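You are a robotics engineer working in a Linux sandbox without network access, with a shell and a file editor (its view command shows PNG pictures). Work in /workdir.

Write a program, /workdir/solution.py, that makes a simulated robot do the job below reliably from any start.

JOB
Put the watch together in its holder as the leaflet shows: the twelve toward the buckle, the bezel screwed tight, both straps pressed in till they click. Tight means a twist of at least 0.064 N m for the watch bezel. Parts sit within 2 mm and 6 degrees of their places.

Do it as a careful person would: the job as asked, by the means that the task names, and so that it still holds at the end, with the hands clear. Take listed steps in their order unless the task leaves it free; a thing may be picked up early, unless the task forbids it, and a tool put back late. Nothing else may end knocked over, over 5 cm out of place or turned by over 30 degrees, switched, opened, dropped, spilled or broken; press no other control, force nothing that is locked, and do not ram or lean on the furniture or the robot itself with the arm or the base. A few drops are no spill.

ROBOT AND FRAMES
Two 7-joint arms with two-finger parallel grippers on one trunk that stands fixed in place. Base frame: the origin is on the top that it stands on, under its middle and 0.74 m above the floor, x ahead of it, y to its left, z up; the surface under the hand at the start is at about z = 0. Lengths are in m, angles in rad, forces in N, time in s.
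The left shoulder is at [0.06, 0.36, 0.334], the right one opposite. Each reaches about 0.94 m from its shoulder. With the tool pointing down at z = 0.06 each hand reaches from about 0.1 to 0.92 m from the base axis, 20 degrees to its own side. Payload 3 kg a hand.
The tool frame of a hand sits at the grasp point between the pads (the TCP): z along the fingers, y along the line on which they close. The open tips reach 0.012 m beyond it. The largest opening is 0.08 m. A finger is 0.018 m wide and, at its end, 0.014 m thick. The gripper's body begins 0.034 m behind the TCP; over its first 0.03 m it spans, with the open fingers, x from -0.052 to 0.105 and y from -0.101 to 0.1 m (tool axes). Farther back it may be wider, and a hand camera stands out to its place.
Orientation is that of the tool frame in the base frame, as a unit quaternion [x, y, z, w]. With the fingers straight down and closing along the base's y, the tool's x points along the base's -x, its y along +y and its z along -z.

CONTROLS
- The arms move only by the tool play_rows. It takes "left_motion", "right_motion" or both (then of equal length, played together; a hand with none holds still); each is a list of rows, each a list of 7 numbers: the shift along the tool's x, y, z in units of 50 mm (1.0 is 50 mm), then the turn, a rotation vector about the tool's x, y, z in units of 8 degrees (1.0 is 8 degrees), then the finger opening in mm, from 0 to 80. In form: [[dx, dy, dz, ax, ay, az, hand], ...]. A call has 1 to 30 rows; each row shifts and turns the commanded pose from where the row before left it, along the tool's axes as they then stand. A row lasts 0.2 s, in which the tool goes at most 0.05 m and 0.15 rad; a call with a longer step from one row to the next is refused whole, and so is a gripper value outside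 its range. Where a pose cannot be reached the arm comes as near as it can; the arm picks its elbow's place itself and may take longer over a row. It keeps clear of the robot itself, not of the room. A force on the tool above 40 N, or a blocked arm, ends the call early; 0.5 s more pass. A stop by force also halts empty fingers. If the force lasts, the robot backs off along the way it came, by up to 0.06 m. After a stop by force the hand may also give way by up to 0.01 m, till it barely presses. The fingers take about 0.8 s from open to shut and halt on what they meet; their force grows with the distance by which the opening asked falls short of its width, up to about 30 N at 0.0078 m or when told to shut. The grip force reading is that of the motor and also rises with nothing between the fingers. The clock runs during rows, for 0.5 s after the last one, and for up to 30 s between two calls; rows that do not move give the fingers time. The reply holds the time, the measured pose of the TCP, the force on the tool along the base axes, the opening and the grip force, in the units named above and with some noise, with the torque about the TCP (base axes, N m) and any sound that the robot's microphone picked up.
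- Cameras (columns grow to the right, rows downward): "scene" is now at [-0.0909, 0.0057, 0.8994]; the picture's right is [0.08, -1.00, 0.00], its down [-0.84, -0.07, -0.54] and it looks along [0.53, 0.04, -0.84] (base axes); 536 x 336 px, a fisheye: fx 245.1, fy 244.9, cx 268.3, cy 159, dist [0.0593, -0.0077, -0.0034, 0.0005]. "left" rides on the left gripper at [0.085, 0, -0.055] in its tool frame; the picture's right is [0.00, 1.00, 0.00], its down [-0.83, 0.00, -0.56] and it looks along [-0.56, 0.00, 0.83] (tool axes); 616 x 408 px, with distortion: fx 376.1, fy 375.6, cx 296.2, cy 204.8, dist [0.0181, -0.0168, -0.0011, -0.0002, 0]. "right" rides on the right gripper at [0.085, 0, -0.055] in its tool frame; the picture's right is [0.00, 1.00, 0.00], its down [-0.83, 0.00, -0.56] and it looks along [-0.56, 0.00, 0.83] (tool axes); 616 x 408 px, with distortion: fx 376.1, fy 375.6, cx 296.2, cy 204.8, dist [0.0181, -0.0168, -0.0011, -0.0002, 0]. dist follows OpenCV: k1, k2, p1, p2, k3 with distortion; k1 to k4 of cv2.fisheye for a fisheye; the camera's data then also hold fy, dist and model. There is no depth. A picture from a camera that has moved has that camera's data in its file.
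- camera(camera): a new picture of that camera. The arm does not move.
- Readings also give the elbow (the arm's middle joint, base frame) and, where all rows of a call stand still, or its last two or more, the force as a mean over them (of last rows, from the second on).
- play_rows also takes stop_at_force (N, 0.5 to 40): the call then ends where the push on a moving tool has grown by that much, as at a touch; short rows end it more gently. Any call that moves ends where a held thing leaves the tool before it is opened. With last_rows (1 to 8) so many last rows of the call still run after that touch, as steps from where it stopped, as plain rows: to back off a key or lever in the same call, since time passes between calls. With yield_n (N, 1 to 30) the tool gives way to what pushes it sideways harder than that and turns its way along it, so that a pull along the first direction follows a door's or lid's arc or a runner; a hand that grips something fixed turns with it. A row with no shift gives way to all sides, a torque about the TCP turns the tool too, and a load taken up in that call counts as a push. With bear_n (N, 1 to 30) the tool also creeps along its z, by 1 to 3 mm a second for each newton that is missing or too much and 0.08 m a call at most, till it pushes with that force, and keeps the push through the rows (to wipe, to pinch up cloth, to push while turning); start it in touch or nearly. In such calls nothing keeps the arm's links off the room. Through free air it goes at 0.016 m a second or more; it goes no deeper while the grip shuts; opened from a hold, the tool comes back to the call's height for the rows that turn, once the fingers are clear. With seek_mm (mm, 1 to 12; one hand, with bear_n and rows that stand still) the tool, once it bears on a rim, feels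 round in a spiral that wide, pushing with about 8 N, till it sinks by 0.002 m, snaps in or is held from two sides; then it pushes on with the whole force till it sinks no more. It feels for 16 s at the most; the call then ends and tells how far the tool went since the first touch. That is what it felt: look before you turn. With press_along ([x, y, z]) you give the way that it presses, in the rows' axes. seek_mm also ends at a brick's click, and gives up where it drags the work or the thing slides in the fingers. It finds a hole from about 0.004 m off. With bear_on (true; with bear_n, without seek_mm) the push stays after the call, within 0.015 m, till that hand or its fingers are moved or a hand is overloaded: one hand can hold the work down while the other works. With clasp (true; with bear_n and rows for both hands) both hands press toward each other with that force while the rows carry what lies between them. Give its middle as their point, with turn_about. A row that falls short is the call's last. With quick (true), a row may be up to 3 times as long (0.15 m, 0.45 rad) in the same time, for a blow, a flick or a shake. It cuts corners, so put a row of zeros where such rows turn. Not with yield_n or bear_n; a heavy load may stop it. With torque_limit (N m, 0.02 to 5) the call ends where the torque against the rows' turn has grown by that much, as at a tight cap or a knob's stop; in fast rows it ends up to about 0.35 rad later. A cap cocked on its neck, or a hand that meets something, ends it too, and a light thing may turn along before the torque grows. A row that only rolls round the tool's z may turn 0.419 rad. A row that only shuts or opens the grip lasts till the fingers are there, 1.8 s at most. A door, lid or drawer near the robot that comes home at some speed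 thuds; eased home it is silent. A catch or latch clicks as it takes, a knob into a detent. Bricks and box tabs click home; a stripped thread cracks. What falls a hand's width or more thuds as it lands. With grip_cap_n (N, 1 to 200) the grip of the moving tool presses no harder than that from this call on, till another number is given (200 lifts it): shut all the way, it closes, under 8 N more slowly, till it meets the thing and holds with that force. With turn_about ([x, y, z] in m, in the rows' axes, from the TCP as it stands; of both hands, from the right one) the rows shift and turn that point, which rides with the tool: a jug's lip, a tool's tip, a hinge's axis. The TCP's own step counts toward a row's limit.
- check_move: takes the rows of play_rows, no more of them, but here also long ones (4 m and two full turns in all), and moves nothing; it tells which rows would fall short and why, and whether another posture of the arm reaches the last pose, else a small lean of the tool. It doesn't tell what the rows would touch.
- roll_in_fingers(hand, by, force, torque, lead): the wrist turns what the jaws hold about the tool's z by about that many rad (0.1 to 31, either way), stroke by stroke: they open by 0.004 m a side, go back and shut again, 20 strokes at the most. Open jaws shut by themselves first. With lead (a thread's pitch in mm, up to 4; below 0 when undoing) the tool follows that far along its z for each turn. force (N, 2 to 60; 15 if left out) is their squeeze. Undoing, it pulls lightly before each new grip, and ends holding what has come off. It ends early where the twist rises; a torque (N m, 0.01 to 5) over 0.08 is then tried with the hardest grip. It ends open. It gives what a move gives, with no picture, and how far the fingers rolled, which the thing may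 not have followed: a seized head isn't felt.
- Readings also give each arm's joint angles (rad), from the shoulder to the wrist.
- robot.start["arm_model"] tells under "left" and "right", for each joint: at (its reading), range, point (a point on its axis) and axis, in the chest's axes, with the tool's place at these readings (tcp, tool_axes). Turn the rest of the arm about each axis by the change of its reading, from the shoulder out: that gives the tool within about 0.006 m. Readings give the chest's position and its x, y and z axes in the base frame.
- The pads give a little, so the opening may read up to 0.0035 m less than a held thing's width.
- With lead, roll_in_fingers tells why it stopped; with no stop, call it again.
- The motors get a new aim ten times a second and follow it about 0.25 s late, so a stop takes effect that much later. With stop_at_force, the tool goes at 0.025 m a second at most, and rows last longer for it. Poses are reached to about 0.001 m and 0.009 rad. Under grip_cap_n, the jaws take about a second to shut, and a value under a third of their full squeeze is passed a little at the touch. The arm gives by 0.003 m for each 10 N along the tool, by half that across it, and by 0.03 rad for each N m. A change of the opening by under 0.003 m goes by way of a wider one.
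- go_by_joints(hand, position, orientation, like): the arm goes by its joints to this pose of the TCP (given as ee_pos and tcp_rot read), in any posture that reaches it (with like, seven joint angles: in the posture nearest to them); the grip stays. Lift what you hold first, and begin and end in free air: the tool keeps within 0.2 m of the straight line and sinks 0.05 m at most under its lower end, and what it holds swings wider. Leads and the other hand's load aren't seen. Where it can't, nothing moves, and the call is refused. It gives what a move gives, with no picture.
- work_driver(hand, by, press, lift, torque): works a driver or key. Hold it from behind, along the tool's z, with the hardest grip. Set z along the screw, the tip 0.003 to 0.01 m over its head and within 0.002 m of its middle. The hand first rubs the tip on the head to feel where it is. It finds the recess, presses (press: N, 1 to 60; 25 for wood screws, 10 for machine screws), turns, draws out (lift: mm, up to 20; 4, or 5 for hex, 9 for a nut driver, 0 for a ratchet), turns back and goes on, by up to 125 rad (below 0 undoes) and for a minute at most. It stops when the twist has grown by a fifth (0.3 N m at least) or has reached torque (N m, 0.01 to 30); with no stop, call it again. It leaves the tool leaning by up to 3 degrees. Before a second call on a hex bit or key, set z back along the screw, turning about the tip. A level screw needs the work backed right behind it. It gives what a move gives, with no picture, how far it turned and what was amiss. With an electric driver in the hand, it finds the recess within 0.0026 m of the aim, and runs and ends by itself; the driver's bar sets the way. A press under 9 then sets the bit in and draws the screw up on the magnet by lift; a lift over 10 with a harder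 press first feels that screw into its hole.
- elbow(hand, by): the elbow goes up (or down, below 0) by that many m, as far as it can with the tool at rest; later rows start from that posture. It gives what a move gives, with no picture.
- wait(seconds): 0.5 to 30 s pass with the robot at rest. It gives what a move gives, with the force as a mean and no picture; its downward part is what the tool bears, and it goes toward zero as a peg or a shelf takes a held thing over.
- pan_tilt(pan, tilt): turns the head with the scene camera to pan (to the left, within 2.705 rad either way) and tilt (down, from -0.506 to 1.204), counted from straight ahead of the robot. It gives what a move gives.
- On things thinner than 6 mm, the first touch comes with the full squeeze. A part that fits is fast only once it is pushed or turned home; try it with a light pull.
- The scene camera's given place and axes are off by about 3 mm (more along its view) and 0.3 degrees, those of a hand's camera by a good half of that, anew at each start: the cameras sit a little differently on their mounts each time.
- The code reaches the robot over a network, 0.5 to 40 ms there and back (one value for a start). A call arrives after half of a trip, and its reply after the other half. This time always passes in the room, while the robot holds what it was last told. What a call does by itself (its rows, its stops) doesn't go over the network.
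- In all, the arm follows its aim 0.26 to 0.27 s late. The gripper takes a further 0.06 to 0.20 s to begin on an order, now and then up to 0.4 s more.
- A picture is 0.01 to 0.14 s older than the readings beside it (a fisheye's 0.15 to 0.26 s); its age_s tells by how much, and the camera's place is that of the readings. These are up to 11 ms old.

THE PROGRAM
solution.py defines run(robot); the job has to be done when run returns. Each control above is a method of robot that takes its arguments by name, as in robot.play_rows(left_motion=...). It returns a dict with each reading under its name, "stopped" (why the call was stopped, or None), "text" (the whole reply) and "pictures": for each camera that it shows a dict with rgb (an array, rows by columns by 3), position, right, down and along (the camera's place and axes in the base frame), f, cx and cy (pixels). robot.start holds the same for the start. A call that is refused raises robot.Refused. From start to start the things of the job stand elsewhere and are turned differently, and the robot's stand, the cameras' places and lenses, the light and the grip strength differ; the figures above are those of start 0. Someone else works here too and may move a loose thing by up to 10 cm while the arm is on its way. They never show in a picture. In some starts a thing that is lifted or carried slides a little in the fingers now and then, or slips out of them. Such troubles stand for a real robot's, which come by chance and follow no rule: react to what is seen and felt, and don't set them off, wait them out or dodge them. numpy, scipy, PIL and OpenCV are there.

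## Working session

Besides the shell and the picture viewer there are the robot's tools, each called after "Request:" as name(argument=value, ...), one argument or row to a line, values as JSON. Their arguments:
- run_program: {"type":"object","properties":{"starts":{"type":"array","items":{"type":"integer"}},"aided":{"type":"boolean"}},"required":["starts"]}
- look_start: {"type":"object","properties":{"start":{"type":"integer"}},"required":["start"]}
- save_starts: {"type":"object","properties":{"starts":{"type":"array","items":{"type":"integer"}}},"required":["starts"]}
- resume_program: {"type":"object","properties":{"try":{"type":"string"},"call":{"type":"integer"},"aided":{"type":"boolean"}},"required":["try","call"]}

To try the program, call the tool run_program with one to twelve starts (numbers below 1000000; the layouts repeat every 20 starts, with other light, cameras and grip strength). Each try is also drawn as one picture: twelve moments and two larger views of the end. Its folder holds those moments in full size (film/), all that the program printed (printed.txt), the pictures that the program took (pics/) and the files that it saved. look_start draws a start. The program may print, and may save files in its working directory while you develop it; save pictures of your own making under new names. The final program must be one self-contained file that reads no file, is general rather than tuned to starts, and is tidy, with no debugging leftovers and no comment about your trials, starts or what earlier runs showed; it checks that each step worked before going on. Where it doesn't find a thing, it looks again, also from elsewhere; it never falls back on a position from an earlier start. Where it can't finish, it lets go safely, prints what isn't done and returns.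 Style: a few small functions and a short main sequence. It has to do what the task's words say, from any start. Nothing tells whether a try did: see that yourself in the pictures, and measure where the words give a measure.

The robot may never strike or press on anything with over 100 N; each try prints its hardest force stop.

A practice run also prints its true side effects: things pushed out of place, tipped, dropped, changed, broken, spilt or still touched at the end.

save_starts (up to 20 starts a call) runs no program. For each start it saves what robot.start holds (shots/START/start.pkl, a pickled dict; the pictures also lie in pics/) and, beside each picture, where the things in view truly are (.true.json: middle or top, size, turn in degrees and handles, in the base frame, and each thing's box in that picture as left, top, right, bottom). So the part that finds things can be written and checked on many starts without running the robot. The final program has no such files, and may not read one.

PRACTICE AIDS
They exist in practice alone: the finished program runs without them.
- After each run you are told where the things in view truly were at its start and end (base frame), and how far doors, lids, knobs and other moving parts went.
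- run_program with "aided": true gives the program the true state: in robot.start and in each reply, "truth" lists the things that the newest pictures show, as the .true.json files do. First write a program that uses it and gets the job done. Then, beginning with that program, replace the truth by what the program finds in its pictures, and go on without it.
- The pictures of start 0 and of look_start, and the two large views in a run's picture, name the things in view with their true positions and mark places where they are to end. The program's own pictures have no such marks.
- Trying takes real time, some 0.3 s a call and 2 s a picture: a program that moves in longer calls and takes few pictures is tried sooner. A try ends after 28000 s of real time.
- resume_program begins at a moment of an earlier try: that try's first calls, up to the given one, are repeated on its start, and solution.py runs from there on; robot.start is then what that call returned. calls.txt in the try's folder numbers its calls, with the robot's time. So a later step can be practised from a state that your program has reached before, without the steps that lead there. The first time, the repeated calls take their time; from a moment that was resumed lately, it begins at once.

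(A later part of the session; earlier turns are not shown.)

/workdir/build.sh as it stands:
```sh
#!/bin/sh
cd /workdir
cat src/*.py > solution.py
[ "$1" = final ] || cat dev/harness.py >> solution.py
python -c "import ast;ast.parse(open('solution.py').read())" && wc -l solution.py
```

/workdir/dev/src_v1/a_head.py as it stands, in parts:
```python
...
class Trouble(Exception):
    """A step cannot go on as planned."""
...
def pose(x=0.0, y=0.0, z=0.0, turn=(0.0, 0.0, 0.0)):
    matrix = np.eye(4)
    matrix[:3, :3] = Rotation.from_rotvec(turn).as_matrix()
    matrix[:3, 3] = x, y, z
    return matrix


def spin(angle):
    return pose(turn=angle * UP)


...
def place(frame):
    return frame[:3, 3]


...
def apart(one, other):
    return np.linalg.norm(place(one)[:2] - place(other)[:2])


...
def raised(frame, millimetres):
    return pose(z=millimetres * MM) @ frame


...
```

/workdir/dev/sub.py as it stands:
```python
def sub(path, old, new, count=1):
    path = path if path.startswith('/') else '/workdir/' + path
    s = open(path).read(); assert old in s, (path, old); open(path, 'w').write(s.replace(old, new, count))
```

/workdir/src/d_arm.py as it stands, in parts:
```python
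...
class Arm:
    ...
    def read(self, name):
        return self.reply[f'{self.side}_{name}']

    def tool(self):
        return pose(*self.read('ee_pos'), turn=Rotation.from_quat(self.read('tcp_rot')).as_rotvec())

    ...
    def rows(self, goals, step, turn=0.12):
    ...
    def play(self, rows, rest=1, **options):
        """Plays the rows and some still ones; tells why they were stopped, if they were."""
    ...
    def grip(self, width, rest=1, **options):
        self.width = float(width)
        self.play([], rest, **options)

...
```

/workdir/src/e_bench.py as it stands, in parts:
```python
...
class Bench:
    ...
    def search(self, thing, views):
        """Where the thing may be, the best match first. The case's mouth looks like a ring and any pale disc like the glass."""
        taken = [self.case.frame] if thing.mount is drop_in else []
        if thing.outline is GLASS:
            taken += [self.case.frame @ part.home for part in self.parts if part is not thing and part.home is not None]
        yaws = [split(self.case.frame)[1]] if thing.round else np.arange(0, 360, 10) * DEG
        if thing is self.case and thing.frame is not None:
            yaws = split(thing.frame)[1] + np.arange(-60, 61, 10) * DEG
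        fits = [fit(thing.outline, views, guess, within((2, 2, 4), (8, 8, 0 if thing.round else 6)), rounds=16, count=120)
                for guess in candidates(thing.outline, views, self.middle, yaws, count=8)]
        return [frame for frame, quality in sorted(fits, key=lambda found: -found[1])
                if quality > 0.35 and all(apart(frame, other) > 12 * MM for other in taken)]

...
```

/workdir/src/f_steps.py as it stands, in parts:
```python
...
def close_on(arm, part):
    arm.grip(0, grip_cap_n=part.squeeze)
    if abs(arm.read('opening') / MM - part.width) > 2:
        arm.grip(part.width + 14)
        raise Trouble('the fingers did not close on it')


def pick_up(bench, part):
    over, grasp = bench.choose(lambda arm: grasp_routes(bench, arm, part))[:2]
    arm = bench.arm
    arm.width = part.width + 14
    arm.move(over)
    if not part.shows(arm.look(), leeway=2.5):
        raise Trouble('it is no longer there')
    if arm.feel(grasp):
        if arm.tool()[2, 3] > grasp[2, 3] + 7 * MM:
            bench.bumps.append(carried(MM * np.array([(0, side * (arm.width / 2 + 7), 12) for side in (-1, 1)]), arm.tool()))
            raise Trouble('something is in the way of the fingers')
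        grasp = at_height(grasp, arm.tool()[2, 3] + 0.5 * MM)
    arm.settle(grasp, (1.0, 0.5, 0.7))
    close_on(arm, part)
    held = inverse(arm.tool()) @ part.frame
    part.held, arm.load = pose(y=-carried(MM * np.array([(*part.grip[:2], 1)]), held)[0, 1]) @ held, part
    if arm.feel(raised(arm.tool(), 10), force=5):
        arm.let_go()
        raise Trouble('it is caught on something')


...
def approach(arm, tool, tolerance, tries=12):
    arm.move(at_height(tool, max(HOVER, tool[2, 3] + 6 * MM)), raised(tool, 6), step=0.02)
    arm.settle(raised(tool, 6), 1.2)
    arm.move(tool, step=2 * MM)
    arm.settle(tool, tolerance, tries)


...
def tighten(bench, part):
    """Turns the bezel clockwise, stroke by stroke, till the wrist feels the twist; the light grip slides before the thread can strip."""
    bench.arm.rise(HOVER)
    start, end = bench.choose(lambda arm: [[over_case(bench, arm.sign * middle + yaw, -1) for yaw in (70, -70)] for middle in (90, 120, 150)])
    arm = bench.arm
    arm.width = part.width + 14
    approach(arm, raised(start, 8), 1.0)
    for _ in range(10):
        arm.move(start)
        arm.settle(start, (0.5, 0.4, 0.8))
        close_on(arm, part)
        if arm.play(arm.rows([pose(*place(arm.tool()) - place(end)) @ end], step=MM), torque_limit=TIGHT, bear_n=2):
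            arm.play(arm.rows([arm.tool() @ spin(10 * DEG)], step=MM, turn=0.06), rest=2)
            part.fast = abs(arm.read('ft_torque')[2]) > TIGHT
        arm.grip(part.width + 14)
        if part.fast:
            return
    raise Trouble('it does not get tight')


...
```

Request:
resume_program(
  try="034_start8",
  call=198,
  aided=true,
)

```text
start 8: the program ran to its end; ended at 370 s after 37 calls; force stops 0; side effects: wa bezel is still touched; picture: runs/035_start8/film.png
truly, at the start (base frame, m): watch movement middle [0.303, 0.2, 0.026], turned -115.0 degrees; watch bezel middle [0.243, -0.068, 0.027], turned -90.0 degrees; buckle strap middle [0.367, -0.013, 0.024], turned -90.0 degrees; long watch strap middle [0.367, 0.211, 0.023], turned -90.0 degrees; watch leaflet middle [0.552, 0.184, 0.133], turned -89.0 degrees
truly, at the end (base frame, m): watch movement middle [0.238, 0.1, 0.034], turned -90.0 degrees; dial rim middle [0.238, 0.1, 0.038], turned -89.0 degrees; watch glass middle [0.238, 0.1, 0.04], turned -89.0 degrees; watch bezel middle [0.238, 0.1, 0.04], turned -58.0 degrees; long watch strap middle [0.367, 0.211, 0.023], turned -90.0 degrees; open watch case middle [0.236, 0.1, 0.035], turned -89.0 degrees; watch board middle [0.288, 0.1, 0.018], turned -90.0 degrees; watch leaflet middle [0.552, 0.184, 0.133], turned -89.0 degrees
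2.0, ' bezel': -90.0, 'h case': -91.0, ' board': -90.0}
0 yaw -55.8 [0.01, 0.01, -0.01] [-0.3, 0.3, -0.5] 0.0463 None None {'vement': -92.0, ' bezel': -90.0, 'h case': -91.0, ' board': -90.0}
0 yaw -55.8 [0.0, 0.02, -0.01] [0.5, -0.4, 0.4] 0.0463 None None {'vement': -92.0, ' bezel': -90.0, 'h case': -91.0, ' board': -90.0}
-2 yaw -54.0 [0.0, -0.03, 0.01] [0.4, 0.4, -0.2] 0.0463 None None {'vement': -90.0, ' bezel': -88.0, 'h case': -89.0, ' board': -90.0}
-2 yaw -52.1 [0.02, 0.02, -0.14] [-1.0, -0.5, 0.4] 0.0463 None None {'vement': -90.0, ' bezel': -86.0, 'h case': -89.0, ' board': -90.0}
-2 yaw -50.3 [-0.01, 0.0, -0.09] [0.1, 0.6, 0.1] 0.0463 None None {'vement': -90.0, ' bezel': -85.0, 'h case': -89.0, ' board': -90.0}
-2 yaw -47.9 [0.0, -0.01, -0.09] [0.3, 0.3, 0.8] 0.0463 None None {'vement': -90.0, ' bezel': -82.0, 'h case': -89.0, ' board': -90.0}
-2 yaw -46.1 [0.01, 0.01, -0.09] [-0.4, 0.5, 0.4] 0.0463 None None {'vement': -90.0, ' bezel': -80.0, 'h case': -89.0, ' board': -90.0}
-2 yaw -44.2 [0.0, 0.0, -0.08] [0.2, -0.4, 0.1] 0.0463 None None {'vement': -90.0, ' bezel': -79.0, 'h case': -89.0, ' board': -90.0}
-2 yaw -42.1 [-0.02, 0.01, -0.07] [-0.7, 0.1, -0.2] 0.0463 None None {'vement': -90.0, ' bezel': -76.0, 'h case': -89.0, ' board': -90.0}
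-2 yaw -40.2 [-0.01, -0.02, -0.09] [0.5, 0.0, -0.6] 0.0463 None None {'vement': -90.0, ' bezel': -75.0, 'h case': -89.0, ' board': -90.0}
-2 yaw -38.1 [0.02, 0.02, -0.07] [0.3, -0.3, 0.2] 0.0463 None None {'vement': -90.0, ' bezel': -72.0, 'h case': -89.0, ' board': -90.0}
-2 yaw -36.1 [0.02, -0.01, -0.08] [-0.8, 0.3, 0.4] 0.0463 None None {'vement': -90.0, ' bezel': -70.0, 'h case': -89.0, ' board': -90.0}
-2 yaw -34.1 [0.0, 0.02, -0.03] [-0.7, -0.7, 0.6] 0.0463 None None {'vement': -90.0, ' bezel': -68.0, 'h case': -89.0, ' board': -90.0}
-2 yaw -31.9 [0.01, -0.02, -0.03] [0.5, -0.9, 0.1] 0.0463 None None {'vement': -90.0, ' bezel': -66.0, 'h case': -89.0, ' board': -90.0}
-2 yaw -29.9 [0.02, 0.01, 0.0] [0.2, 0.9, -0.3] 0.0463 None None {'vement': -90.0, ' bezel': -64.0, 'h case': -89.0, ' board': -90.0}
-2 yaw -27.9 [0.03, -0.01, 0.0] [-0.2, 0.9, 0.9] 0.0463 None None {'vement': -90.0, ' bezel': -62.0, 'h case': -89.0, ' board': -90.0}
-2 yaw -25.8 [-0.01, 0.02, -0.01] [0.0, 0.7, -0.5] 0.0463 None None {'vement': -90.0, ' bezel': -60.0, 'h case': -89.0, ' board': -90.0}
-2 yaw -23.8 [0.03, 0.0, 0.01] [-0.4, 0.4, 1.1] 0.0463 None None {'vement': -90.0, ' bezel': -58.0, 'h case': -89.0, ' board': -90.0}
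```

```bash
cd /workdir; cut -c1-190 runs/035_start8/printed.txt | head -24
```

```text
2 yaw -21.8 [0.04, 0.0, 0.01] [0.4, -0.5, -0.6] 0.0468 None None {'vement': -91.0, ' bezel': -61.0, 'h case': -90.0, ' board': -90.0}
2 yaw -23.9 [-0.01, 0.01, 0.02] [0.7, 0.2, -0.5] 0.0468 None None {'vement': -91.0, ' bezel': -63.0, 'h case': -90.0, ' board': -90.0}
2 yaw -25.9 [-0.02, -0.03, 0.02] [2.7, 0.6, 0.0] 0.0467 None None {'vement': -91.0, ' bezel': -65.0, 'h case': -90.0, ' board': -90.0}
2 yaw -27.7 [-0.05, -0.01, 0.0] [1.2, -0.6, -0.5] 0.0467 None None {'vement': -92.0, ' bezel': -67.0, 'h case': -91.0, ' board': -90.0}
2 yaw -29.9 [-0.01, 0.02, 0.0] [-0.5, 0.8, 1.2] 0.0466 None None {'vement': -91.0, ' bezel': -67.0, 'h case': -90.0, ' board': -90.0}
2 yaw -31.7 [0.03, 0.0, 0.0] [0.5, 0.2, -0.3] 0.0465 None None {'vement': -92.0, ' bezel': -68.0, 'h case': -91.0, ' board': -90.0}
2 yaw -33.8 [0.03, 0.0, 0.06] [0.6, -0.3, -0.7] 0.0462 None None {'vement': -92.0, ' bezel': -69.0, 'h case': -91.0, ' board': -90.0}
2 yaw -35.7 [-0.01, 0.01, 0.02] [1.0, 0.5, -0.1] 0.0462 None None {'vement': -92.0, ' bezel': -71.0, 'h case': -91.0, ' board': -90.0}
2 yaw -37.9 [0.01, -0.01, 0.0] [0.4, 0.0, 0.0] 0.0462 None None {'vement': -92.0, ' bezel': -73.0, 'h case': -91.0, ' board': -90.0}
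2 yaw -39.9 [-0.01, 0.01, 0.05] [0.8, -0.1, -0.3] 0.0462 None None {'vement': -92.0, ' bezel': -75.0, 'h case': -91.0, ' board': -90.0}
2 yaw -41.6 [-0.01, 0.01, 0.05] [0.5, 0.3, -0.3] 0.0462 None None {'vement': -92.0, ' bezel': -76.0, 'h case': -91.0, ' board': -90.0}
2 yaw -43.7 [-0.03, -0.02, 0.03] [1.4, -0.5, 0.6] 0.0462 None None {'vement': -92.0, ' bezel': -79.0, 'h case': -91.0, ' board': -90.0}
2 yaw -45.6 [0.03, 0.03, 0.08] [0.3, -0.3, -0.1] 0.0462 None None {'vement': -92.0, ' bezel': -80.0, 'h case': -91.0, ' board': -90.0}
2 yaw -47.6 [0.0, 0.03, 0.1] [0.5, -0.2, -0.4] 0.0462 None None {'vement': -92.0, ' bezel': -83.0, 'h case': -91.0, ' board': -90.0}
2 yaw -49.5 [-0.02, -0.04, 0.08] [-0.1, -0.3, 0.1] 0.0462 None None {'vement': -92.0, ' bezel': -84.0, 'h case': -91.0, ' board': -90.0}
2 yaw -51.4 [-0.03, 0.01, 0.09] [-0.4, 0.9, 0.9] 0.0462 None None {'vement': -92.0, ' bezel': -86.0, 'h case': -91.0, ' board': -90.0}
2 yaw -53.5 [-0.01, 0.01, 0.09] [0.3, -0.7, -0.1] 0.0462 None None {'vement': -92.0, ' bezel': -88.0, 'h case': -91.0, ' board': -90.0}
2 yaw -55.8 [-0.01, -0.03, 0.1] [-0.4, 0.2, -0.3] 0.0462 None None {'vement': -92.0, ' bezel': -90.0, 'h case': -91.0, ' board': -90.0}
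0 yaw -55.8 [-0.02, 0.02, 0.02] [-0.2, 0.3, -0.2] 0.0614 None None {'vement': -92.0, ' bezel': -90.0, 'h case': -91.0, ' board': -90.0}
0 yaw -55.8 [0.01, 0.01, -0.01] [-0.3, 0.3, -0.5] 0.0463 None None {'vement': -92.0, ' bezel': -90.0, 'h case': -91.0, ' board': -90.0}
0 yaw -55.8 [0.0, 0.02, -0.01] [0.5, -0.4, 0.4] 0.0463 None None {'vement': -92.0, ' bezel': -90.0, 'h case': -91.0, ' board': -90.0}
-2 yaw -54.0 [0.0, -0.03, 0.01] [0.4, 0.4, -0.2] 0.0463 None None {'vement': -90.0, ' bezel': -88.0, 'h case': -89.0, ' board': -90.0}
-2 yaw -52.1 [0.02, 0.02, -0.14] [-1.0, -0.5, 0.4] 0.0463 None None {'vement': -90.0, ' bezel': -86.0, 'h case': -89.0, ' board': -90.0}
-2 yaw -50.3 [-0.01, 0.0, -0.09] [0.1, 0.6, 0.1] 0.0463 None None {'vement': -90.0, ' bezel': -85.0, 'h case': -89.0, ' board': -90.0}
```

```bash
cd /workdir; cat > solution.py <<'E'
import numpy as np
from scipy.spatial.transform import Rotation as R
def run(robot):
    def show(tag, r):
        M = R.from_quat(r['right_tcp_rot']).as_matrix()
        tr = {t['name']: t for t in r.get('truth') or []}
        print(tag, 'yaw %.1f' % np.degrees(np.arctan2(M[1, 0], M[0, 0])), r['right_ft_torque'], r['right_force'], r['right_opening'], (r['stopped'] or '')[:40], r.get('heard'),
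              *[f"{k[-5:]} {v['yaw']:.0f}" for k, v in tr.items() if 'bezel' in k or 'glass' in k or 'case' in k or 'movement' in k or 'board' in k])
    def step(d, w=0, rest=6):
        r = robot.play_rows(right_motion=[[0, 0, 0, 0, 0, d / 8, w]] + [[0] * 6 + [w]] * rest); show(d, r); return r
    for i in range(4): step(7.5)
    for i in range(10): step(2)
    for i in range(3): step(0)
    step(0, 61); step(0, 0); step(0, 0)
    for i in range(4): step(4, rest=1)
    step(0, 61); step(0, 0); step(0, 0)
    r = robot.play_rows(right_motion=[[0, 0, 0, 0, 0, 0.86, 0]] * 10, torque_limit=0.12); show('limit', r)
    step(0)
    for i in range(5): step(3, rest=1)
    step(0, 61); step(0, 0); step(0, 0)
    r = robot.play_rows(right_motion=[[0, 0, 0, 0, 0, 0.86, 0]] * 10, torque_limit=0.12, bear_n=2); show('limit bear', r)
    step(0)
    for i in range(5): step(3, rest=1)
    step(0, 61)
E
```

```text
(no output)
```

Request:
resume_program(
  try="034_start8",
  call=198,
  aided=true,
)

```text
start 8: the program ran to its end; ended at 374 s after 45 calls; force stops 0; side effects: none; picture: runs/036_start8/film.png
truly, at the start (base frame, m): watch movement middle [0.303, 0.2, 0.026], turned -115.0 degrees; watch bezel middle [0.243, -0.068, 0.027], turned -90.0 degrees; buckle strap middle [0.367, -0.013, 0.024], turned -90.0 degrees; long watch strap middle [0.367, 0.211, 0.023], turned -90.0 degrees; watch leaflet middle [0.552, 0.184, 0.133], turned -89.0 degrees
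truly, at the end (base frame, m): watch movement middle [0.238, 0.1, 0.034], turned -92.0 degrees; dial rim middle [0.238, 0.101, 0.038], turned -91.0 degrees; watch glass middle [0.238, 0.1, 0.04], turned -92.0 degrees; watch bezel middle [0.238, 0.1, 0.04], turned -91.0 degrees; buckle strap middle [0.367, -0.013, 0.024], turned -90.0 degrees; long watch strap middle [0.367, 0.211, 0.023], turned -90.0 degrees; open watch case middle [0.236, 0.1, 0.035], turned -91.0 degrees; watch board middle [0.288, 0.1, 0.018], turned -90.0 degrees; watch leaflet middle [0.552, 0.184, 0.133], turned -89.0 degrees
.6] 0.0468  None ement -92 glass -92 bezel -91  case -91 board -90
0 yaw -85.6 [0.0, -0.03, 0.0] [-0.2, 0.0, 0.4] 0.0607  None ement -92 glass -92 bezel -91  case -91 board -90
0 yaw -85.9 [0.0, -0.03, -0.02] [-0.8, 0.4, 0.1] 0.0467  None ement -92 glass -92 bezel -91  case -91 board -90
0 yaw -85.9 [0.0, 0.01, 0.01] [0.7, -0.3, 0.7] 0.0467  None ement -92 glass -92 bezel -91  case -91 board -90
limit yaw -86.8 [-0.02, 0.02, -0.05] [1.0, 0.9, 0.0] 0.047 stopped in row 2 (right hand): the torqu None ement -90 glass -90 bezel -87  case -89 board -90
0 yaw -86.8 [-0.02, 0.02, -0.05] [0.3, 1.0, 0.2] 0.047  None ement -90 glass -90 bezel -87  case -89 board -90
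3 yaw -89.7 [-0.01, 0.0, 0.09] [-0.3, -0.1, 0.0] 0.047  None ement -92 glass -92 bezel -90  case -91 board -90
3 yaw -92.6 [0.0, 0.0, 0.06] [-0.5, 0.6, -0.7] 0.047  None ement -92 glass -92 bezel -91  case -91 board -90
3 yaw -95.7 [-0.02, 0.01, 0.07] [0.2, -0.2, 0.2] 0.0469  None ement -92 glass -92 bezel -91  case -91 board -90
3 yaw -99.1 [0.01, -0.02, 0.0] [-0.1, 0.2, 0.4] 0.0466  None ement -92 glass -92 bezel -91  case -91 board -90
3 yaw -101.8 [0.0, 0.0, 0.03] [0.1, -0.4, -0.1] 0.0464  None ement -92 glass -92 bezel -91  case -91 board -90
0 yaw -101.8 [0.01, -0.02, 0.04] [0.2, 0.0, 0.2] 0.0613  None ement -92 glass -92 bezel -91  case -91 board -90
0 yaw -101.8 [-0.01, 0.02, -0.02] [0.1, -0.2, 0.3] 0.0466  None ement -92 glass -92 bezel -91  case -91 board -90
0 yaw -101.8 [0.03, -0.01, -0.02] [0.9, 0.3, -0.4] 0.0466  None ement -92 glass -92 bezel -91  case -91 board -90
limit bear yaw -102.7 [-0.02, -0.04, 0.0] [0.4, -0.4, 0.8] 0.0464 stopped in row 2 (right hand): the torqu None ement -90 glass -90 bezel -89  case -89 board -90
0 yaw -102.7 [0.0, -0.01, 0.04] [-0.4, 0.7, 0.4] 0.0464  None ement -90 glass -90 bezel -89  case -89 board -90
3 yaw -105.3 [-0.01, -0.02, 0.16] [0.1, 0.2, -0.2] 0.0464  None ement -92 glass -92 bezel -91  case -91 board -90
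3 yaw -108.2 [0.0, 0.02, 0.24] [0.1, 0.4, 1.2] 0.0469  None ement -92 glass -92 bezel -91  case -91 board -90
3 yaw -111.3 [0.0, 0.02, 0.17] [0.1, -0.8, -0.1] 0.0467  None ement -92 glass -92 bezel -91  case -91 board -90
3 yaw -114.5 [0.0, 0.01, 0.13] [0.8, 0.2, 0.5] 0.0466  None ement -92 glass -92 bezel -91  case -91 board -90
3 yaw -117.6 [0.0, 0.01, 0.1] [0.0, -0.3, 0.0] 0.0469  None ement -92 glass -92 bezel -91  case -91 board -90
0 yaw -117.6 [0.07, 0.01, -0.01] [0.2, 0.9, 0.5] 0.061  None ement -92 glass -92 bezel -91  case -91 board -90
```

```bash
cd /workdir; cut -c1-190 runs/036_start8/printed.txt
```

```text
7.5 yaw -27.3 [0.01, 0.02, -0.01] [0.2, 0.6, -0.1] 0.0468  None ement -92 glass -91 bezel -66  case -90 board -90
7.5 yaw -34.6 [-0.01, 0.01, 0.03] [-0.9, 1.6, 0.3] 0.0466  None ement -92 glass -91 bezel -71  case -91 board -90
7.5 yaw -42.3 [0.01, 0.0, 0.01] [0.5, 0.1, -0.2] 0.0462  None ement -92 glass -91 bezel -77  case -91 board -90
7.5 yaw -49.7 [-0.01, -0.01, 0.03] [-0.2, 0.2, -0.3] 0.0462  None ement -92 glass -91 bezel -84  case -91 board -90
2 yaw -51.8 [-0.03, -0.03, 0.09] [0.4, 0.2, 0.4] 0.0462  None ement -92 glass -91 bezel -86  case -91 board -90
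2 yaw -53.6 [0.01, 0.04, 0.07] [-0.1, -0.5, -0.3] 0.0462  None ement -92 glass -91 bezel -88  case -91 board -90
2 yaw -55.8 [-0.02, 0.03, 0.09] [0.8, 0.0, 0.7] 0.0462  None ement -92 glass -91 bezel -90  case -91 board -90
2 yaw -57.8 [0.01, -0.07, 0.12] [2.3, 1.7, 0.6] 0.0462  None ement -92 glass -91 bezel -91  case -91 board -90
2 yaw -59.5 [-0.01, -0.04, 0.14] [2.1, 1.2, -0.7] 0.0466  None ement -92 glass -91 bezel -91  case -91 board -90
2 yaw -61.6 [-0.01, 0.04, 0.15] [-0.2, 0.1, -0.2] 0.0462  None ement -92 glass -91 bezel -91  case -91 board -90
2 yaw -63.8 [0.03, -0.06, 0.13] [2.6, 1.1, -0.5] 0.0463  None ement -92 glass -91 bezel -91  case -91 board -90
2 yaw -65.5 [-0.01, -0.02, 0.11] [-0.3, 0.2, -0.2] 0.0469  None ement -92 glass -91 bezel -91  case -91 board -90
2 yaw -67.6 [-0.05, 0.0, 0.11] [1.2, 0.9, 0.6] 0.0471  None ement -92 glass -91 bezel -91  case -91 board -90
2 yaw -69.8 [-0.03, 0.04, 0.12] [1.4, -0.1, -2.2] 0.0471  None ement -92 glass -91 bezel -91  case -91 board -90
0 yaw -69.8 [0.01, -0.03, 0.07] [0.3, -0.9, -2.4] 0.0471  None ement -92 glass -91 bezel -91  case -91 board -90
0 yaw -69.8 [-0.01, -0.03, 0.03] [0.4, 0.3, -2.1] 0.0471  None ement -92 glass -91 bezel -91  case -91 board -90
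0 yaw -69.8 [0.02, -0.01, 0.05] [0.6, -0.6, -1.2] 0.0471  None ement -92 glass -91 bezel -91  case -91 board -90
0 yaw -69.8 [0.01, -0.02, 0.0] [0.2, 0.7, -0.2] 0.0609  None ement -92 glass -91 bezel -91  case -91 board -90
0 yaw -69.8 [0.01, -0.05, 0.05] [3.1, -0.4, -0.3] 0.047  None ement -92 glass -91 bezel -91  case -91 board -90
0 yaw -69.8 [-0.01, -0.06, 0.03] [2.7, 0.8, 0.4] 0.047  None ement -92 glass -91 bezel -91  case -91 board -90
4 yaw -73.5 [0.03, 0.01, 0.04] [-0.5, 2.1, 2.2] 0.0468  None ement -92 glass -92 bezel -91  case -91 board -90
4 yaw -78.0 [-0.02, 0.02, 0.01] [0.1, -0.7, 1.7] 0.0464  None ement -92 glass -92 bezel -91  case -91 board -90
4 yaw -81.6 [-0.04, 0.06, 0.14] [0.6, -0.3, 0.7] 0.0464  None ement -92 glass -92 bezel -91  case -91 board -90
4 yaw -85.6 [-0.04, -0.02, 0.14] [0.5, 1.1, -0.6] 0.0468  None ement -92 glass -92 bezel -91  case -91 board -90
0 yaw -85.6 [0.0, -0.03, 0.0] [-0.2, 0.0, 0.4] 0.0607  None ement -92 glass -92 bezel -91  case -91 board -90
0 yaw -85.9 [0.0, -0.03, -0.02] [-0.8, 0.4, 0.1] 0.0467  None ement -92 glass -92 bezel -91  case -91 board -90
0 yaw -85.9 [0.0, 0.01, 0.01] [0.7, -0.3, 0.7] 0.0467  None ement -92 glass -92 bezel -91  case -91 board -90
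limit yaw -86.8 [-0.02, 0.02, -0.05] [1.0, 0.9, 0.0] 0.047 stopped in row 2 (right hand): the torqu None ement -90 glass -90 bezel -87  case -89 board -90
0 yaw -86.8 [-0.02, 0.02, -0.05] [0.3, 1.0, 0.2] 0.047  None ement -90 glass -90 bezel -87  case -89 board -90
3 yaw -89.7 [-0.01, 0.0, 0.09] [-0.3, -0.1, 0.0] 0.047  None ement -92 glass -92 bezel -90  case -91 board -90
3 yaw -92.6 [0.0, 0.0, 0.06] [-0.5, 0.6, -0.7] 0.047  None ement -92 glass -92 bezel -91  case -91 board -90
3 yaw -95.7 [-0.02, 0.01, 0.07] [0.2, -0.2, 0.2] 0.0469  None ement -92 glass -92 bezel -91  case -91 board -90
3 yaw -99.1 [0.01, -0.02, 0.0] [-0.1, 0.2, 0.4] 0.0466  None ement -92 glass -92 bezel -91  case -91 board -90
3 yaw -101.8 [0.0, 0.0, 0.03] [0.1, -0.4, -0.1] 0.0464  None ement -92 glass -92 bezel -91  case -91 board -90
0 yaw -101.8 [0.01, -0.02, 0.04] [0.2, 0.0, 0.2] 0.0613  None ement -92 glass -92 bezel -91  case -91 board -90
0 yaw -101.8 [-0.01, 0.02, -0.02] [0.1, -0.2, 0.3] 0.0466  None ement -92 glass -92 bezel -91  case -91 board -90
0 yaw -101.8 [0.03, -0.01, -0.02] [0.9, 0.3, -0.4] 0.0466  None ement -92 glass -92 bezel -91  case -91 board -90
limit bear yaw -102.7 [-0.02, -0.04, 0.0] [0.4, -0.4, 0.8] 0.0464 stopped in row 2 (right hand): the torqu None ement -90 glass -90 bezel -89  case -89 board -90
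0 yaw -102.7 [0.0, -0.01, 0.04] [-0.4, 0.7, 0.4] 0.0464  None ement -90 glass -90 bezel -89  case -89 board -90
3 yaw -105.3 [-0.01, -0.02, 0.16] [0.1, 0.2, -0.2] 0.0464  None ement -92 glass -92 bezel -91  case -91 board -90
3 yaw -108.2 [0.0, 0.02, 0.24] [0.1, 0.4, 1.2] 0.0469  None ement -92 glass -92 bezel -91  case -91 board -90
3 yaw -111.3 [0.0, 0.02, 0.17] [0.1, -0.8, -0.1] 0.0467  None ement -92 glass -92 bezel -91  case -91 board -90
3 yaw -114.5 [0.0, 0.01, 0.13] [0.8, 0.2, 0.5] 0.0466  None ement -92 glass -92 bezel -91  case -91 board -90
3 yaw -117.6 [0.0, 0.01, 0.1] [0.0, -0.3, 0.0] 0.0469  None ement -92 glass -92 bezel -91  case -91 board -90
0 yaw -117.6 [0.07, 0.01, -0.01] [0.2, 0.9, 0.5] 0.061  None ement -92 glass -92 bezel -91  case -91 board -90
```

```bash
cd /workdir; awk '/< feels_seated/{p=1} /> pick_up bezel/{p=0} p' runs/034_start4/log.txt | cut -c1-220; head -24 runs/034_start4/log.txt | cut -c1-200
```

```text
[146  195s] < feels_seated True
[146  195s] > tighten bezel
[148  198s]     settle right 0 calls, err [-0.9 -0.   0.1] at [137.3  49.9  66.1  -0.1   0.1 160. ] 
[149  200s]     settle right 0 calls, err [ 0.6 -0.7  0.8] at [139.   50.   59.4  -0.1   0.1 160. ] 
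[154  205s]     settle right 4 calls, err [ 0.  -0.4 -0.2] at [138.3  49.9  52.4   0.1  -0.4 160. ] 
[155  207s]         truth watch glass [138.  50.  41. -92.   0.]
[155  207s]     grip 0 0.0413 8.4 [-0.4, 0.6, 1.1] [0.02, -0.01, 0.0] right [ 0.6  0.4  0.7  2.6 -0.8  0.3 -0.8]
[156  208s]     grip 61 0.0612 0.1 [0.4, 0.3, 0.3] [0.0, -0.03, -0.02] right [ 0.6  0.4  0.7  2.6 -0.8  0.3 -0.8]
[157  209s] > survey
[163  215s] > search bezel
[163  215s] < search [138.4  50.2  31.2  -0.2   4.6 -90. ] [ 143.  -116.2   19.1    6.2   10.9  -90. ]
[167  221s] > survey
[173  228s] > search bezel
[173  228s] < search [138.9  49.9  31.8  -0.4   3.8 -90. ] [ 144.3 -117.8   22.5    1.6    0.4  -90. ]
[177  236s] > survey
[183  244s] > search bezel
[183  244s] < search [139.3  49.7  31.9  -0.7   4.  -90. ] [ 133.3 -125.3    7.2   -1.7    4.   -90. ]
[187  250s] > survey
[193  258s] > search bezel
[193  258s] < search [140.4  50.2  33.2  -0.5   4.6 -90. ] [ 142.9 -117.6   18.2    3.     8.2  -90. ]
[198  264s]   fit BEZEL [138.1  50.3  33.    7.9   2.7 -90.3] q=0.63 moved [-2.2  0.1 -0.2] [ 8.3 -1.8 -0.7] q0=0.28
[198  264s]   fit BEZEL [138.2  50.6  33.9  12.8   5.2 -90.5] q=0.62 moved [-2.2  0.4  0.7] [13.2  0.7 -1.1] q0=0.28
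[200  273s] > come
[206  279s]   fit BEZEL [ 143.  -117.7   22.5    0.3    0.1  -90. ] q=0.93 moved [ 0.2 -0.1  4.3] [-2.8 -8.1 -0. ] q0=0.45
[  0    0s]   fit OPEN_PADS [482.6 -24.3 326.    0.    0.    0. ] q=0.97 moved [-1.8  2.8  1.4] [ 0.  0.  0.] q0=0.28
[  0    0s]   fit OPEN_PADS [445.8 427.8 356.8   0.1   0.   -0.1] q=0.96 moved [-0.8  2.3  2.8] [ 0.1  0.  -0.1] q0=0.15
[  4    6s] > come
[  5   11s] > survey
[ 10   16s] > search case
[ 10   16s] < search [138.7  49.7  40.7   0.1   1.4 -90. ] [ 122.2   48.3   23.4    1.     2.7   83.2]
[ 15   30s]   fit CASE [138.2  49.7  41.    0.    0.  -89.9] q=0.94 moved [-0.5 -0.   0.3] [ 0.   0.   0.1] q0=0.91
[ 15   30s] > search spacer ring
[ 15   30s] < search [143.4 214.6  22.6   0.1   0.3 -89.9] [ 141.2 -114.5   27.9   -5.7   21.7  -89.9]
[ 15   30s] > search movement
[ 15   30s] < search [ 203.3  150.    22.2    0.3    1.3 -114.2] [142.8 215.9  20.8   1.5   1.6 -63. ]
[ 15   30s] > search dial rim
[ 15   30s] < search [203.9 -49.9  23.5  -1.5   1.8 -89.9]
[ 15   30s] > search bezel
[ 15   30s] < search [137.6  49.9  26.9   2.1   7.1 -89.9] [ 144.3 -117.4   22.8    1.6   -0.1  -89.9]
[ 15   30s] > search buckle strap
[ 15   30s] < search [267.3 -17.8  19.9  -1.    0.9 -89.8] [272.5  -9.   37.8   3.6  -1.4 -91.2]
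[ 15   30s] > search long strap
[ 15   30s] < search [ 267.8  106.7   22.     0.7    1.7   89.8] [ 262.8  113.3    4.3    4.7    4.2   88.9]
[ 15   30s] > search glass
[ 15   30s] < search [213.6  49.9  21.9  -1.3   3.  -89.9] [ 146.6 -115.4   19.5   -6.3    2.2  -89.9]
[ 24   61s]   fit SPACER [143.2 214.7  23.    0.3   0.3 -89.9] q=1.00 moved [-0.2  0.1  0.3] [ 0.2  0.1 -0. ] q0=1.00
[ 24   61s] > pick_up spacer ring
[ 27   62s]   fit SPACER [143.1 214.8  23.    0.3   0.3 -89.9] q=1.00 moved [-0.1  0.2  0. ] [ 0.  0. -0.] q0=1.00
```

```bash
cd /workdir/dev; python - <<'E'
from sub import sub
sub('src/e_bench.py', "taken = [self.case.frame] if thing.mount is drop_in else []", "taken = [self.case.frame] if thing.mend else []")
sub('src/e_bench.py', "all(apart(frame, other) > 12 * MM for other in taken)]", "all(apart(frame, other) > max(thing.leeway, 4) * MM for other in taken)]")
sub('src/f_steps.py', """    \"\"\"Turns the bezel clockwise, stroke by stroke, till the wrist feels the twist; the light grip slides before the thread can strip.\"\"\"
""", """    \"\"\"Turns the bezel clockwise till two strokes have met the twist. The light grip slides before the thread can strip.\"\"\"
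""")
sub('src/f_steps.py', """    arm = bench.arm
    arm.width = part.width + 14
    approach(arm, raised(start, 8), 1.0)
    for _ in range(10):
""", """    arm, stops = bench.arm, 0
    arm.width = part.width + 14
    approach(arm, raised(start, 8), 1.0)
    for _ in range(12):
""")
sub('src/f_steps.py', """        if arm.play(arm.rows([pose(*place(arm.tool()) - place(end)) @ end], step=MM), torque_limit=TIGHT, bear_n=2):
            arm.play(arm.rows([arm.tool() @ spin(10 * DEG)], step=MM, turn=0.06), rest=2)
            part.fast = abs(arm.read('ft_torque')[2]) > TIGHT
        arm.grip(part.width + 14)
        if part.fast:
            return
""", """        stroke = arm.rows([pose(*place(arm.tool()) - place(end)) @ end], step=MM)
        if 'torque' in str(arm.play(stroke, torque_limit=TIGHT, bear_n=2)):
            stops += 1
            arm.play(arm.rows([arm.tool() @ spin(15 * DEG)], step=MM, turn=0.06))       # a stop lets the wrist spring back a little
        arm.grip(part.width + 14)
        if stops == 2:
            part.fast = True
            return
""")
sub('src/f_steps.py', """        arm.grip(part.width + 14)
        raise Trouble('the fingers did not close on it')""", """        arm.grip(part.width + 14)
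        part.frame = None
        raise Trouble('the fingers did not close on it')""")
E
cd ..; ./build.sh
```

```text
937 solution.py
```

Request:
run_program(
  starts=[9,10,11,12,14,15,16,17,18,19],
  aided=true,
)

```text
start 9: the program ran to its end; ended at 426 s after 314 calls; force stops 0; side effects: none; picture: runs/037_start9/film.png
truly, at the start (base frame, m): watch movement middle [0.303, 0.15, 0.026], turned -115.0 degrees; watch bezel middle [0.243, -0.118, 0.027], turned -90.0 degrees; buckle strap middle [0.367, -0.063, 0.024], turned -90.0 degrees; long watch strap middle [0.367, 0.161, 0.023], turned -90.0 degrees; watch leaflet middle [0.583, 0.055, 0.133], turned -90.0 degrees
truly, at the end (base frame, m): watch movement middle [0.238, 0.05, 0.034], turned -91.0 degrees; dial rim middle [0.237, 0.05, 0.038], turned -91.0 degrees; watch glass middle [0.238, 0.05, 0.04], turned -91.0 degrees; watch bezel middle [0.238, 0.05, 0.04], turned -90.0 degrees; buckle strap middle [0.238, -0.02, 0.034], turned -90.0 degrees; long watch strap middle [0.238, 0.128, 0.033], turned -90.0 degrees
The watch is together.
calls 314 robot s 426 real s 797

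start 10: the program ran to its end; ended at 439 s after 351 calls; force stops 0; side effects: none; picture: runs/037_start10/film.png
truly, at the start (base frame, m): watch movement middle [0.303, 0.25, 0.026], turned -115.0 degrees; watch bezel middle [0.243, -0.018, 0.027], turned -90.0 degrees; buckle strap middle [0.367, 0.037, 0.024], turned -90.0 degrees; long watch strap middle [0.367, 0.261, 0.023], turned -90.0 degrees; watch leaflet middle [0.558, 0.08, 0.133], turned -83.0 degrees; watch board middle [0.288, 0.15, 0.018], turned -90.0 degrees; open watch case middle [0.236, 0.15, 0.035], turned -90.0 degrees
truly, at the end (base frame, m): watch bezel middle [0.238, 0.151, 0.04], turned -89.0 degrees; buckle strap middle [0.238, 0.081, 0.034], turned -91.0 degrees; long watch strap middle [0.237, 0.229, 0.033], turned -89.0 degrees
The watch is together.
calls 351 robot s 440 real s 823

start 11: the program ran to its end; ended at 445 s after 361 calls; force stops 0; side effects: none; picture: runs/037_start11/film.png
truly, at the start (base frame, m): watch movement middle [0.303, 0.2, 0.026], turned -115.0 degrees; watch bezel middle [0.243, -0.068, 0.027], turned -90.0 degrees; buckle strap middle [0.367, -0.013, 0.024], turned -90.0 degrees; long watch strap middle [0.367, 0.211, 0.023], turned -90.0 degrees; watch leaflet middle [0.569, 0.206, 0.133], turned -94.0 degrees; watch board middle [0.288, 0.1, 0.018], turned -90.0 degrees; open watch case middle [0.236, 0.1, 0.035], turned -90.0 degrees
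truly, at the end (base frame, m): watch bezel middle [0.238, 0.1, 0.04], turned -91.0 degrees; buckle strap middle [0.384, -0.008, 0.012], turned -91.0 degrees; long watch strap middle [0.367, 0.211, 0.023], turned -90.0 degrees
buckle strap: it slipped out of the fingers
buckle strap: something is in the way of the fingers
buckle strap: something is in the way of the fingers
buckle strap: something is in the way of the fingers
buckle strap: something is in the way of the fingers
buckle strap: something is in the way of the fingers
buckle strap: something is in the way of the fingers
buckle strap: something is in the way of the fingers
Stopped: the buckle strap could not be fitted. Not done: buckle strap, long strap.
calls 361 robot s 445 real s 846

start 12: the program ran to its end; ended at 458 s after 345 calls; force stops 0; side effects: none; picture: runs/037_start12/film.png
truly, at the start (base frame, m): watch movement middle [0.303, 0.1, 0.026], turned -115.0 degrees; watch bezel middle [0.243, -0.168, 0.027], turned -90.0 degrees; buckle strap middle [0.367, -0.113, 0.024], turned -90.0 degrees; long watch strap middle [0.367, 0.111, 0.023], turned -90.0 degrees; watch leaflet middle [0.545, -0.051, 0.133], turned -97.0 degrees; purple display cloth middle [0.487, -0.548, 0.034]; cloth basket middle [0.423, -0.5, 0.04], turned -90.0 degrees
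truly, at the end (base frame, m): watch movement middle [0.238, 0.0, 0.034], turned -89.0 degrees; dial rim middle [0.238, 0.0, 0.038], turned -90.0 degrees; watch glass middle [0.238, 0.0, 0.04], turned -90.0 degrees; watch bezel middle [0.238, 0.0, 0.04], turned -91.0 degrees; buckle strap middle [0.237, -0.07, 0.034], turned -91.0 degrees; long watch strap middle [0.239, 0.078, 0.033], turned -90.0 degrees
The watch is together.
calls 345 robot s 458 real s 854

start 14: the program ran to its end; ended at 425 s after 342 calls; force stops 0; side effects: none; picture: runs/037_start14/film.png
truly, at the start (base frame, m): watch movement middle [0.303, 0.3, 0.026], turned -115.0 degrees; watch bezel middle [0.243, 0.032, 0.027], turned -90.0 degrees; buckle strap middle [0.367, 0.087, 0.024], turned -90.0 degrees; long watch strap middle [0.367, 0.311, 0.023], turned -90.0 degrees; watch leaflet middle [0.53, 0.145, 0.133], turned -86.0 degrees
truly, at the end (base frame, m): watch movement middle [0.238, 0.201, 0.034], turned -90.0 degrees; dial rim middle [0.238, 0.201, 0.038], turned -89.0 degrees; watch glass middle [0.238, 0.201, 0.04], turned -90.0 degrees; watch bezel middle [0.238, 0.201, 0.04], turned -90.0 degrees; buckle strap middle [0.238, 0.131, 0.034], turned -90.0 degrees; long watch strap middle [0.239, 0.279, 0.033], turned -90.0 degrees; open watch case middle [0.236, 0.201, 0.035], turned -90.0 degrees; watch board middle [0.288, 0.2, 0.018], turned -90.0 degrees; watch leaflet middle [0.53, 0.145, 0.133], turned -86.0 degrees
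The watch is together.
The hand could not be drawn back: the right hand did not get where it should (None).
calls 342 robot s 425 real s 833

start 15: the program ran to its end; ended at 425 s after 329 calls; force stops 0; side effects: none; picture: runs/037_start15/film.png
truly, at the start (base frame, m): watch movement middle [0.303, 0.25, 0.026], turned -115.0 degrees; watch bezel middle [0.243, -0.018, 0.027], turned -90.0 degrees; buckle strap middle [0.367, 0.037, 0.024], turned -90.0 degrees; long watch strap middle [0.367, 0.261, 0.023], turned -90.0 degrees; watch leaflet middle [0.556, 0.201, 0.133], turned -84.0 degrees; watch board middle [0.288, 0.15, 0.018], turned -90.0 degrees; open watch case middle [0.236, 0.15, 0.035], turned -90.0 degrees
truly, at the end (base frame, m): watch bezel middle [0.238, 0.151, 0.04], turned -91.0 degrees; buckle strap middle [0.238, 0.081, 0.034], turned -90.0 degrees; long watch strap middle [0.239, 0.229, 0.033], turned -90.0 degrees
The watch is together.
calls 329 robot s 425 real s 781

start 16: the program ran to its end; ended at 438 s after 328 calls; force stops 0; side effects: none; picture: runs/037_start16/film.png
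truly, at the start (base frame, m): watch movement middle [0.303, 0.1, 0.026], turned -115.0 degrees; watch bezel middle [0.243, -0.168, 0.027], turned -90.0 degrees; buckle strap middle [0.367, -0.113, 0.024], turned -90.0 degrees; long watch strap middle [0.367, 0.111, 0.023], turned -90.0 degrees; watch leaflet middle [0.543, -0.1, 0.133], turned -83.0 degrees; cloth basket middle [0.423, -0.5, 0.04], turned -90.0 degrees; purple display cloth middle [0.487, -0.548, 0.034]; pink polishing cloth middle [0.341, -0.484, 0.04]
truly, at the end (base frame, m): watch movement middle [0.238, 0.001, 0.034], turned -90.0 degrees; dial rim middle [0.238, 0.001, 0.038], turned -90.0 degrees; watch glass middle [0.238, 0.001, 0.04], turned -90.0 degrees; watch bezel middle [0.238, 0.001, 0.04], turned -91.0 degrees; buckle strap middle [0.237, -0.069, 0.034], turned -91.0 degrees; long watch strap middle [0.239, 0.079, 0.033], turned -91.0 degrees
The watch is together.
calls 328 robot s 438 real s 803

start 17: the program ran to its end; ended at 435 s after 350 calls; force stops 0; side effects: none; picture: runs/037_start17/film.png
truly, at the start (base frame, m): watch movement middle [0.303, 0.15, 0.026], turned -115.0 degrees; watch bezel middle [0.243, -0.118, 0.027], turned -90.0 degrees; buckle strap middle [0.367, -0.063, 0.024], turned -90.0 degrees; long watch strap middle [0.367, 0.161, 0.023], turned -90.0 degrees; watch leaflet middle [0.544, -0.025, 0.133], turned -89.0 degrees
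truly, at the end (base frame, m): watch movement middle [0.238, 0.05, 0.034], turned -94.0 degrees; dial rim middle [0.238, 0.05, 0.038], turned -93.0 degrees; watch glass middle [0.238, 0.05, 0.04], turned -92.0 degrees; watch bezel middle [0.238, 0.05, 0.04], turned -91.0 degrees; buckle strap middle [0.347, -0.054, 0.012], turned -95.0 degrees; long watch strap middle [0.367, 0.161, 0.023], turned -90.0 degrees
buckle strap: it slipped out of the fingers
buckle strap: something is in the way of the fingers
buckle strap: something is in the way of the fingers
buckle strap: something is in the way of the fingers
buckle strap: something is in the way of the fingers
buckle strap: something is in the way of the fingers
buckle strap: something is in the way of the fingers
buckle strap: something is in the way of the fingers
Stopped: the buckle strap could not be fitted. Not done: buckle strap, long strap.
calls 350 robot s 435 real s 862

start 18: the program ran to its end; ended at 442 s after 329 calls; force stops 0; side effects: none; picture: runs/037_start18/film.png
truly, at the start (base frame, m): movement spacer ring middle [0.193, 0.215, 0.025], turned -90.0 degrees; watch movement middle [0.253, 0.15, 0.026], turned -115.0 degrees; watch bezel middle [0.193, -0.118, 0.027], turned -90.0 degrees; buckle strap middle [0.317, -0.063, 0.024], turned -90.0 degrees; long watch strap middle [0.317, 0.161, 0.023], turned -90.0 degrees; watch leaflet middle [0.494, 0.066, 0.133], turned -97.0 degrees
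truly, at the end (base frame, m): watch movement middle [0.188, 0.05, 0.034], turned -91.0 degrees; dial rim middle [0.188, 0.05, 0.038], turned -90.0 degrees; watch glass middle [0.188, 0.05, 0.04], turned -89.0 degrees; watch bezel middle [0.188, 0.051, 0.04], turned -91.0 degrees; buckle strap middle [0.187, -0.019, 0.034], turned -90.0 degrees; long watch strap middle [0.189, 0.129, 0.033], turned -91.0 degrees
The watch is together.
calls 329 robot s 442 real s 851

start 19: the program ran to its end; ended at 478 s after 370 calls; force stops 0; side effects: none; picture: runs/037_start19/film.png
truly, at the start (base frame, m): watch movement middle [0.253, 0.1, 0.026], turned -115.0 degrees; watch bezel middle [0.193, -0.168, 0.027], turned -90.0 degrees; buckle strap middle [0.317, -0.113, 0.024], turned -90.0 degrees; long watch strap middle [0.317, 0.111, 0.023], turned -90.0 degrees; watch leaflet middle [0.501, -0.047, 0.133], turned -98.0 degrees
truly, at the end (base frame, m): watch movement middle [0.188, 0.001, 0.034], turned -92.0 degrees; dial rim middle [0.188, 0.001, 0.038], turned -91.0 degrees; watch glass middle [0.189, 0.001, 0.04], turned -91.0 degrees; watch bezel middle [0.188, 0.001, 0.04], turned -90.0 degrees; buckle strap middle [0.188, -0.069, 0.034], turned -91.0 degrees; long watch strap middle [0.189, 0.079, 0.033], turned -90.0 degrees
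The watch is together.
calls 370 robot s 478 real s 904
```

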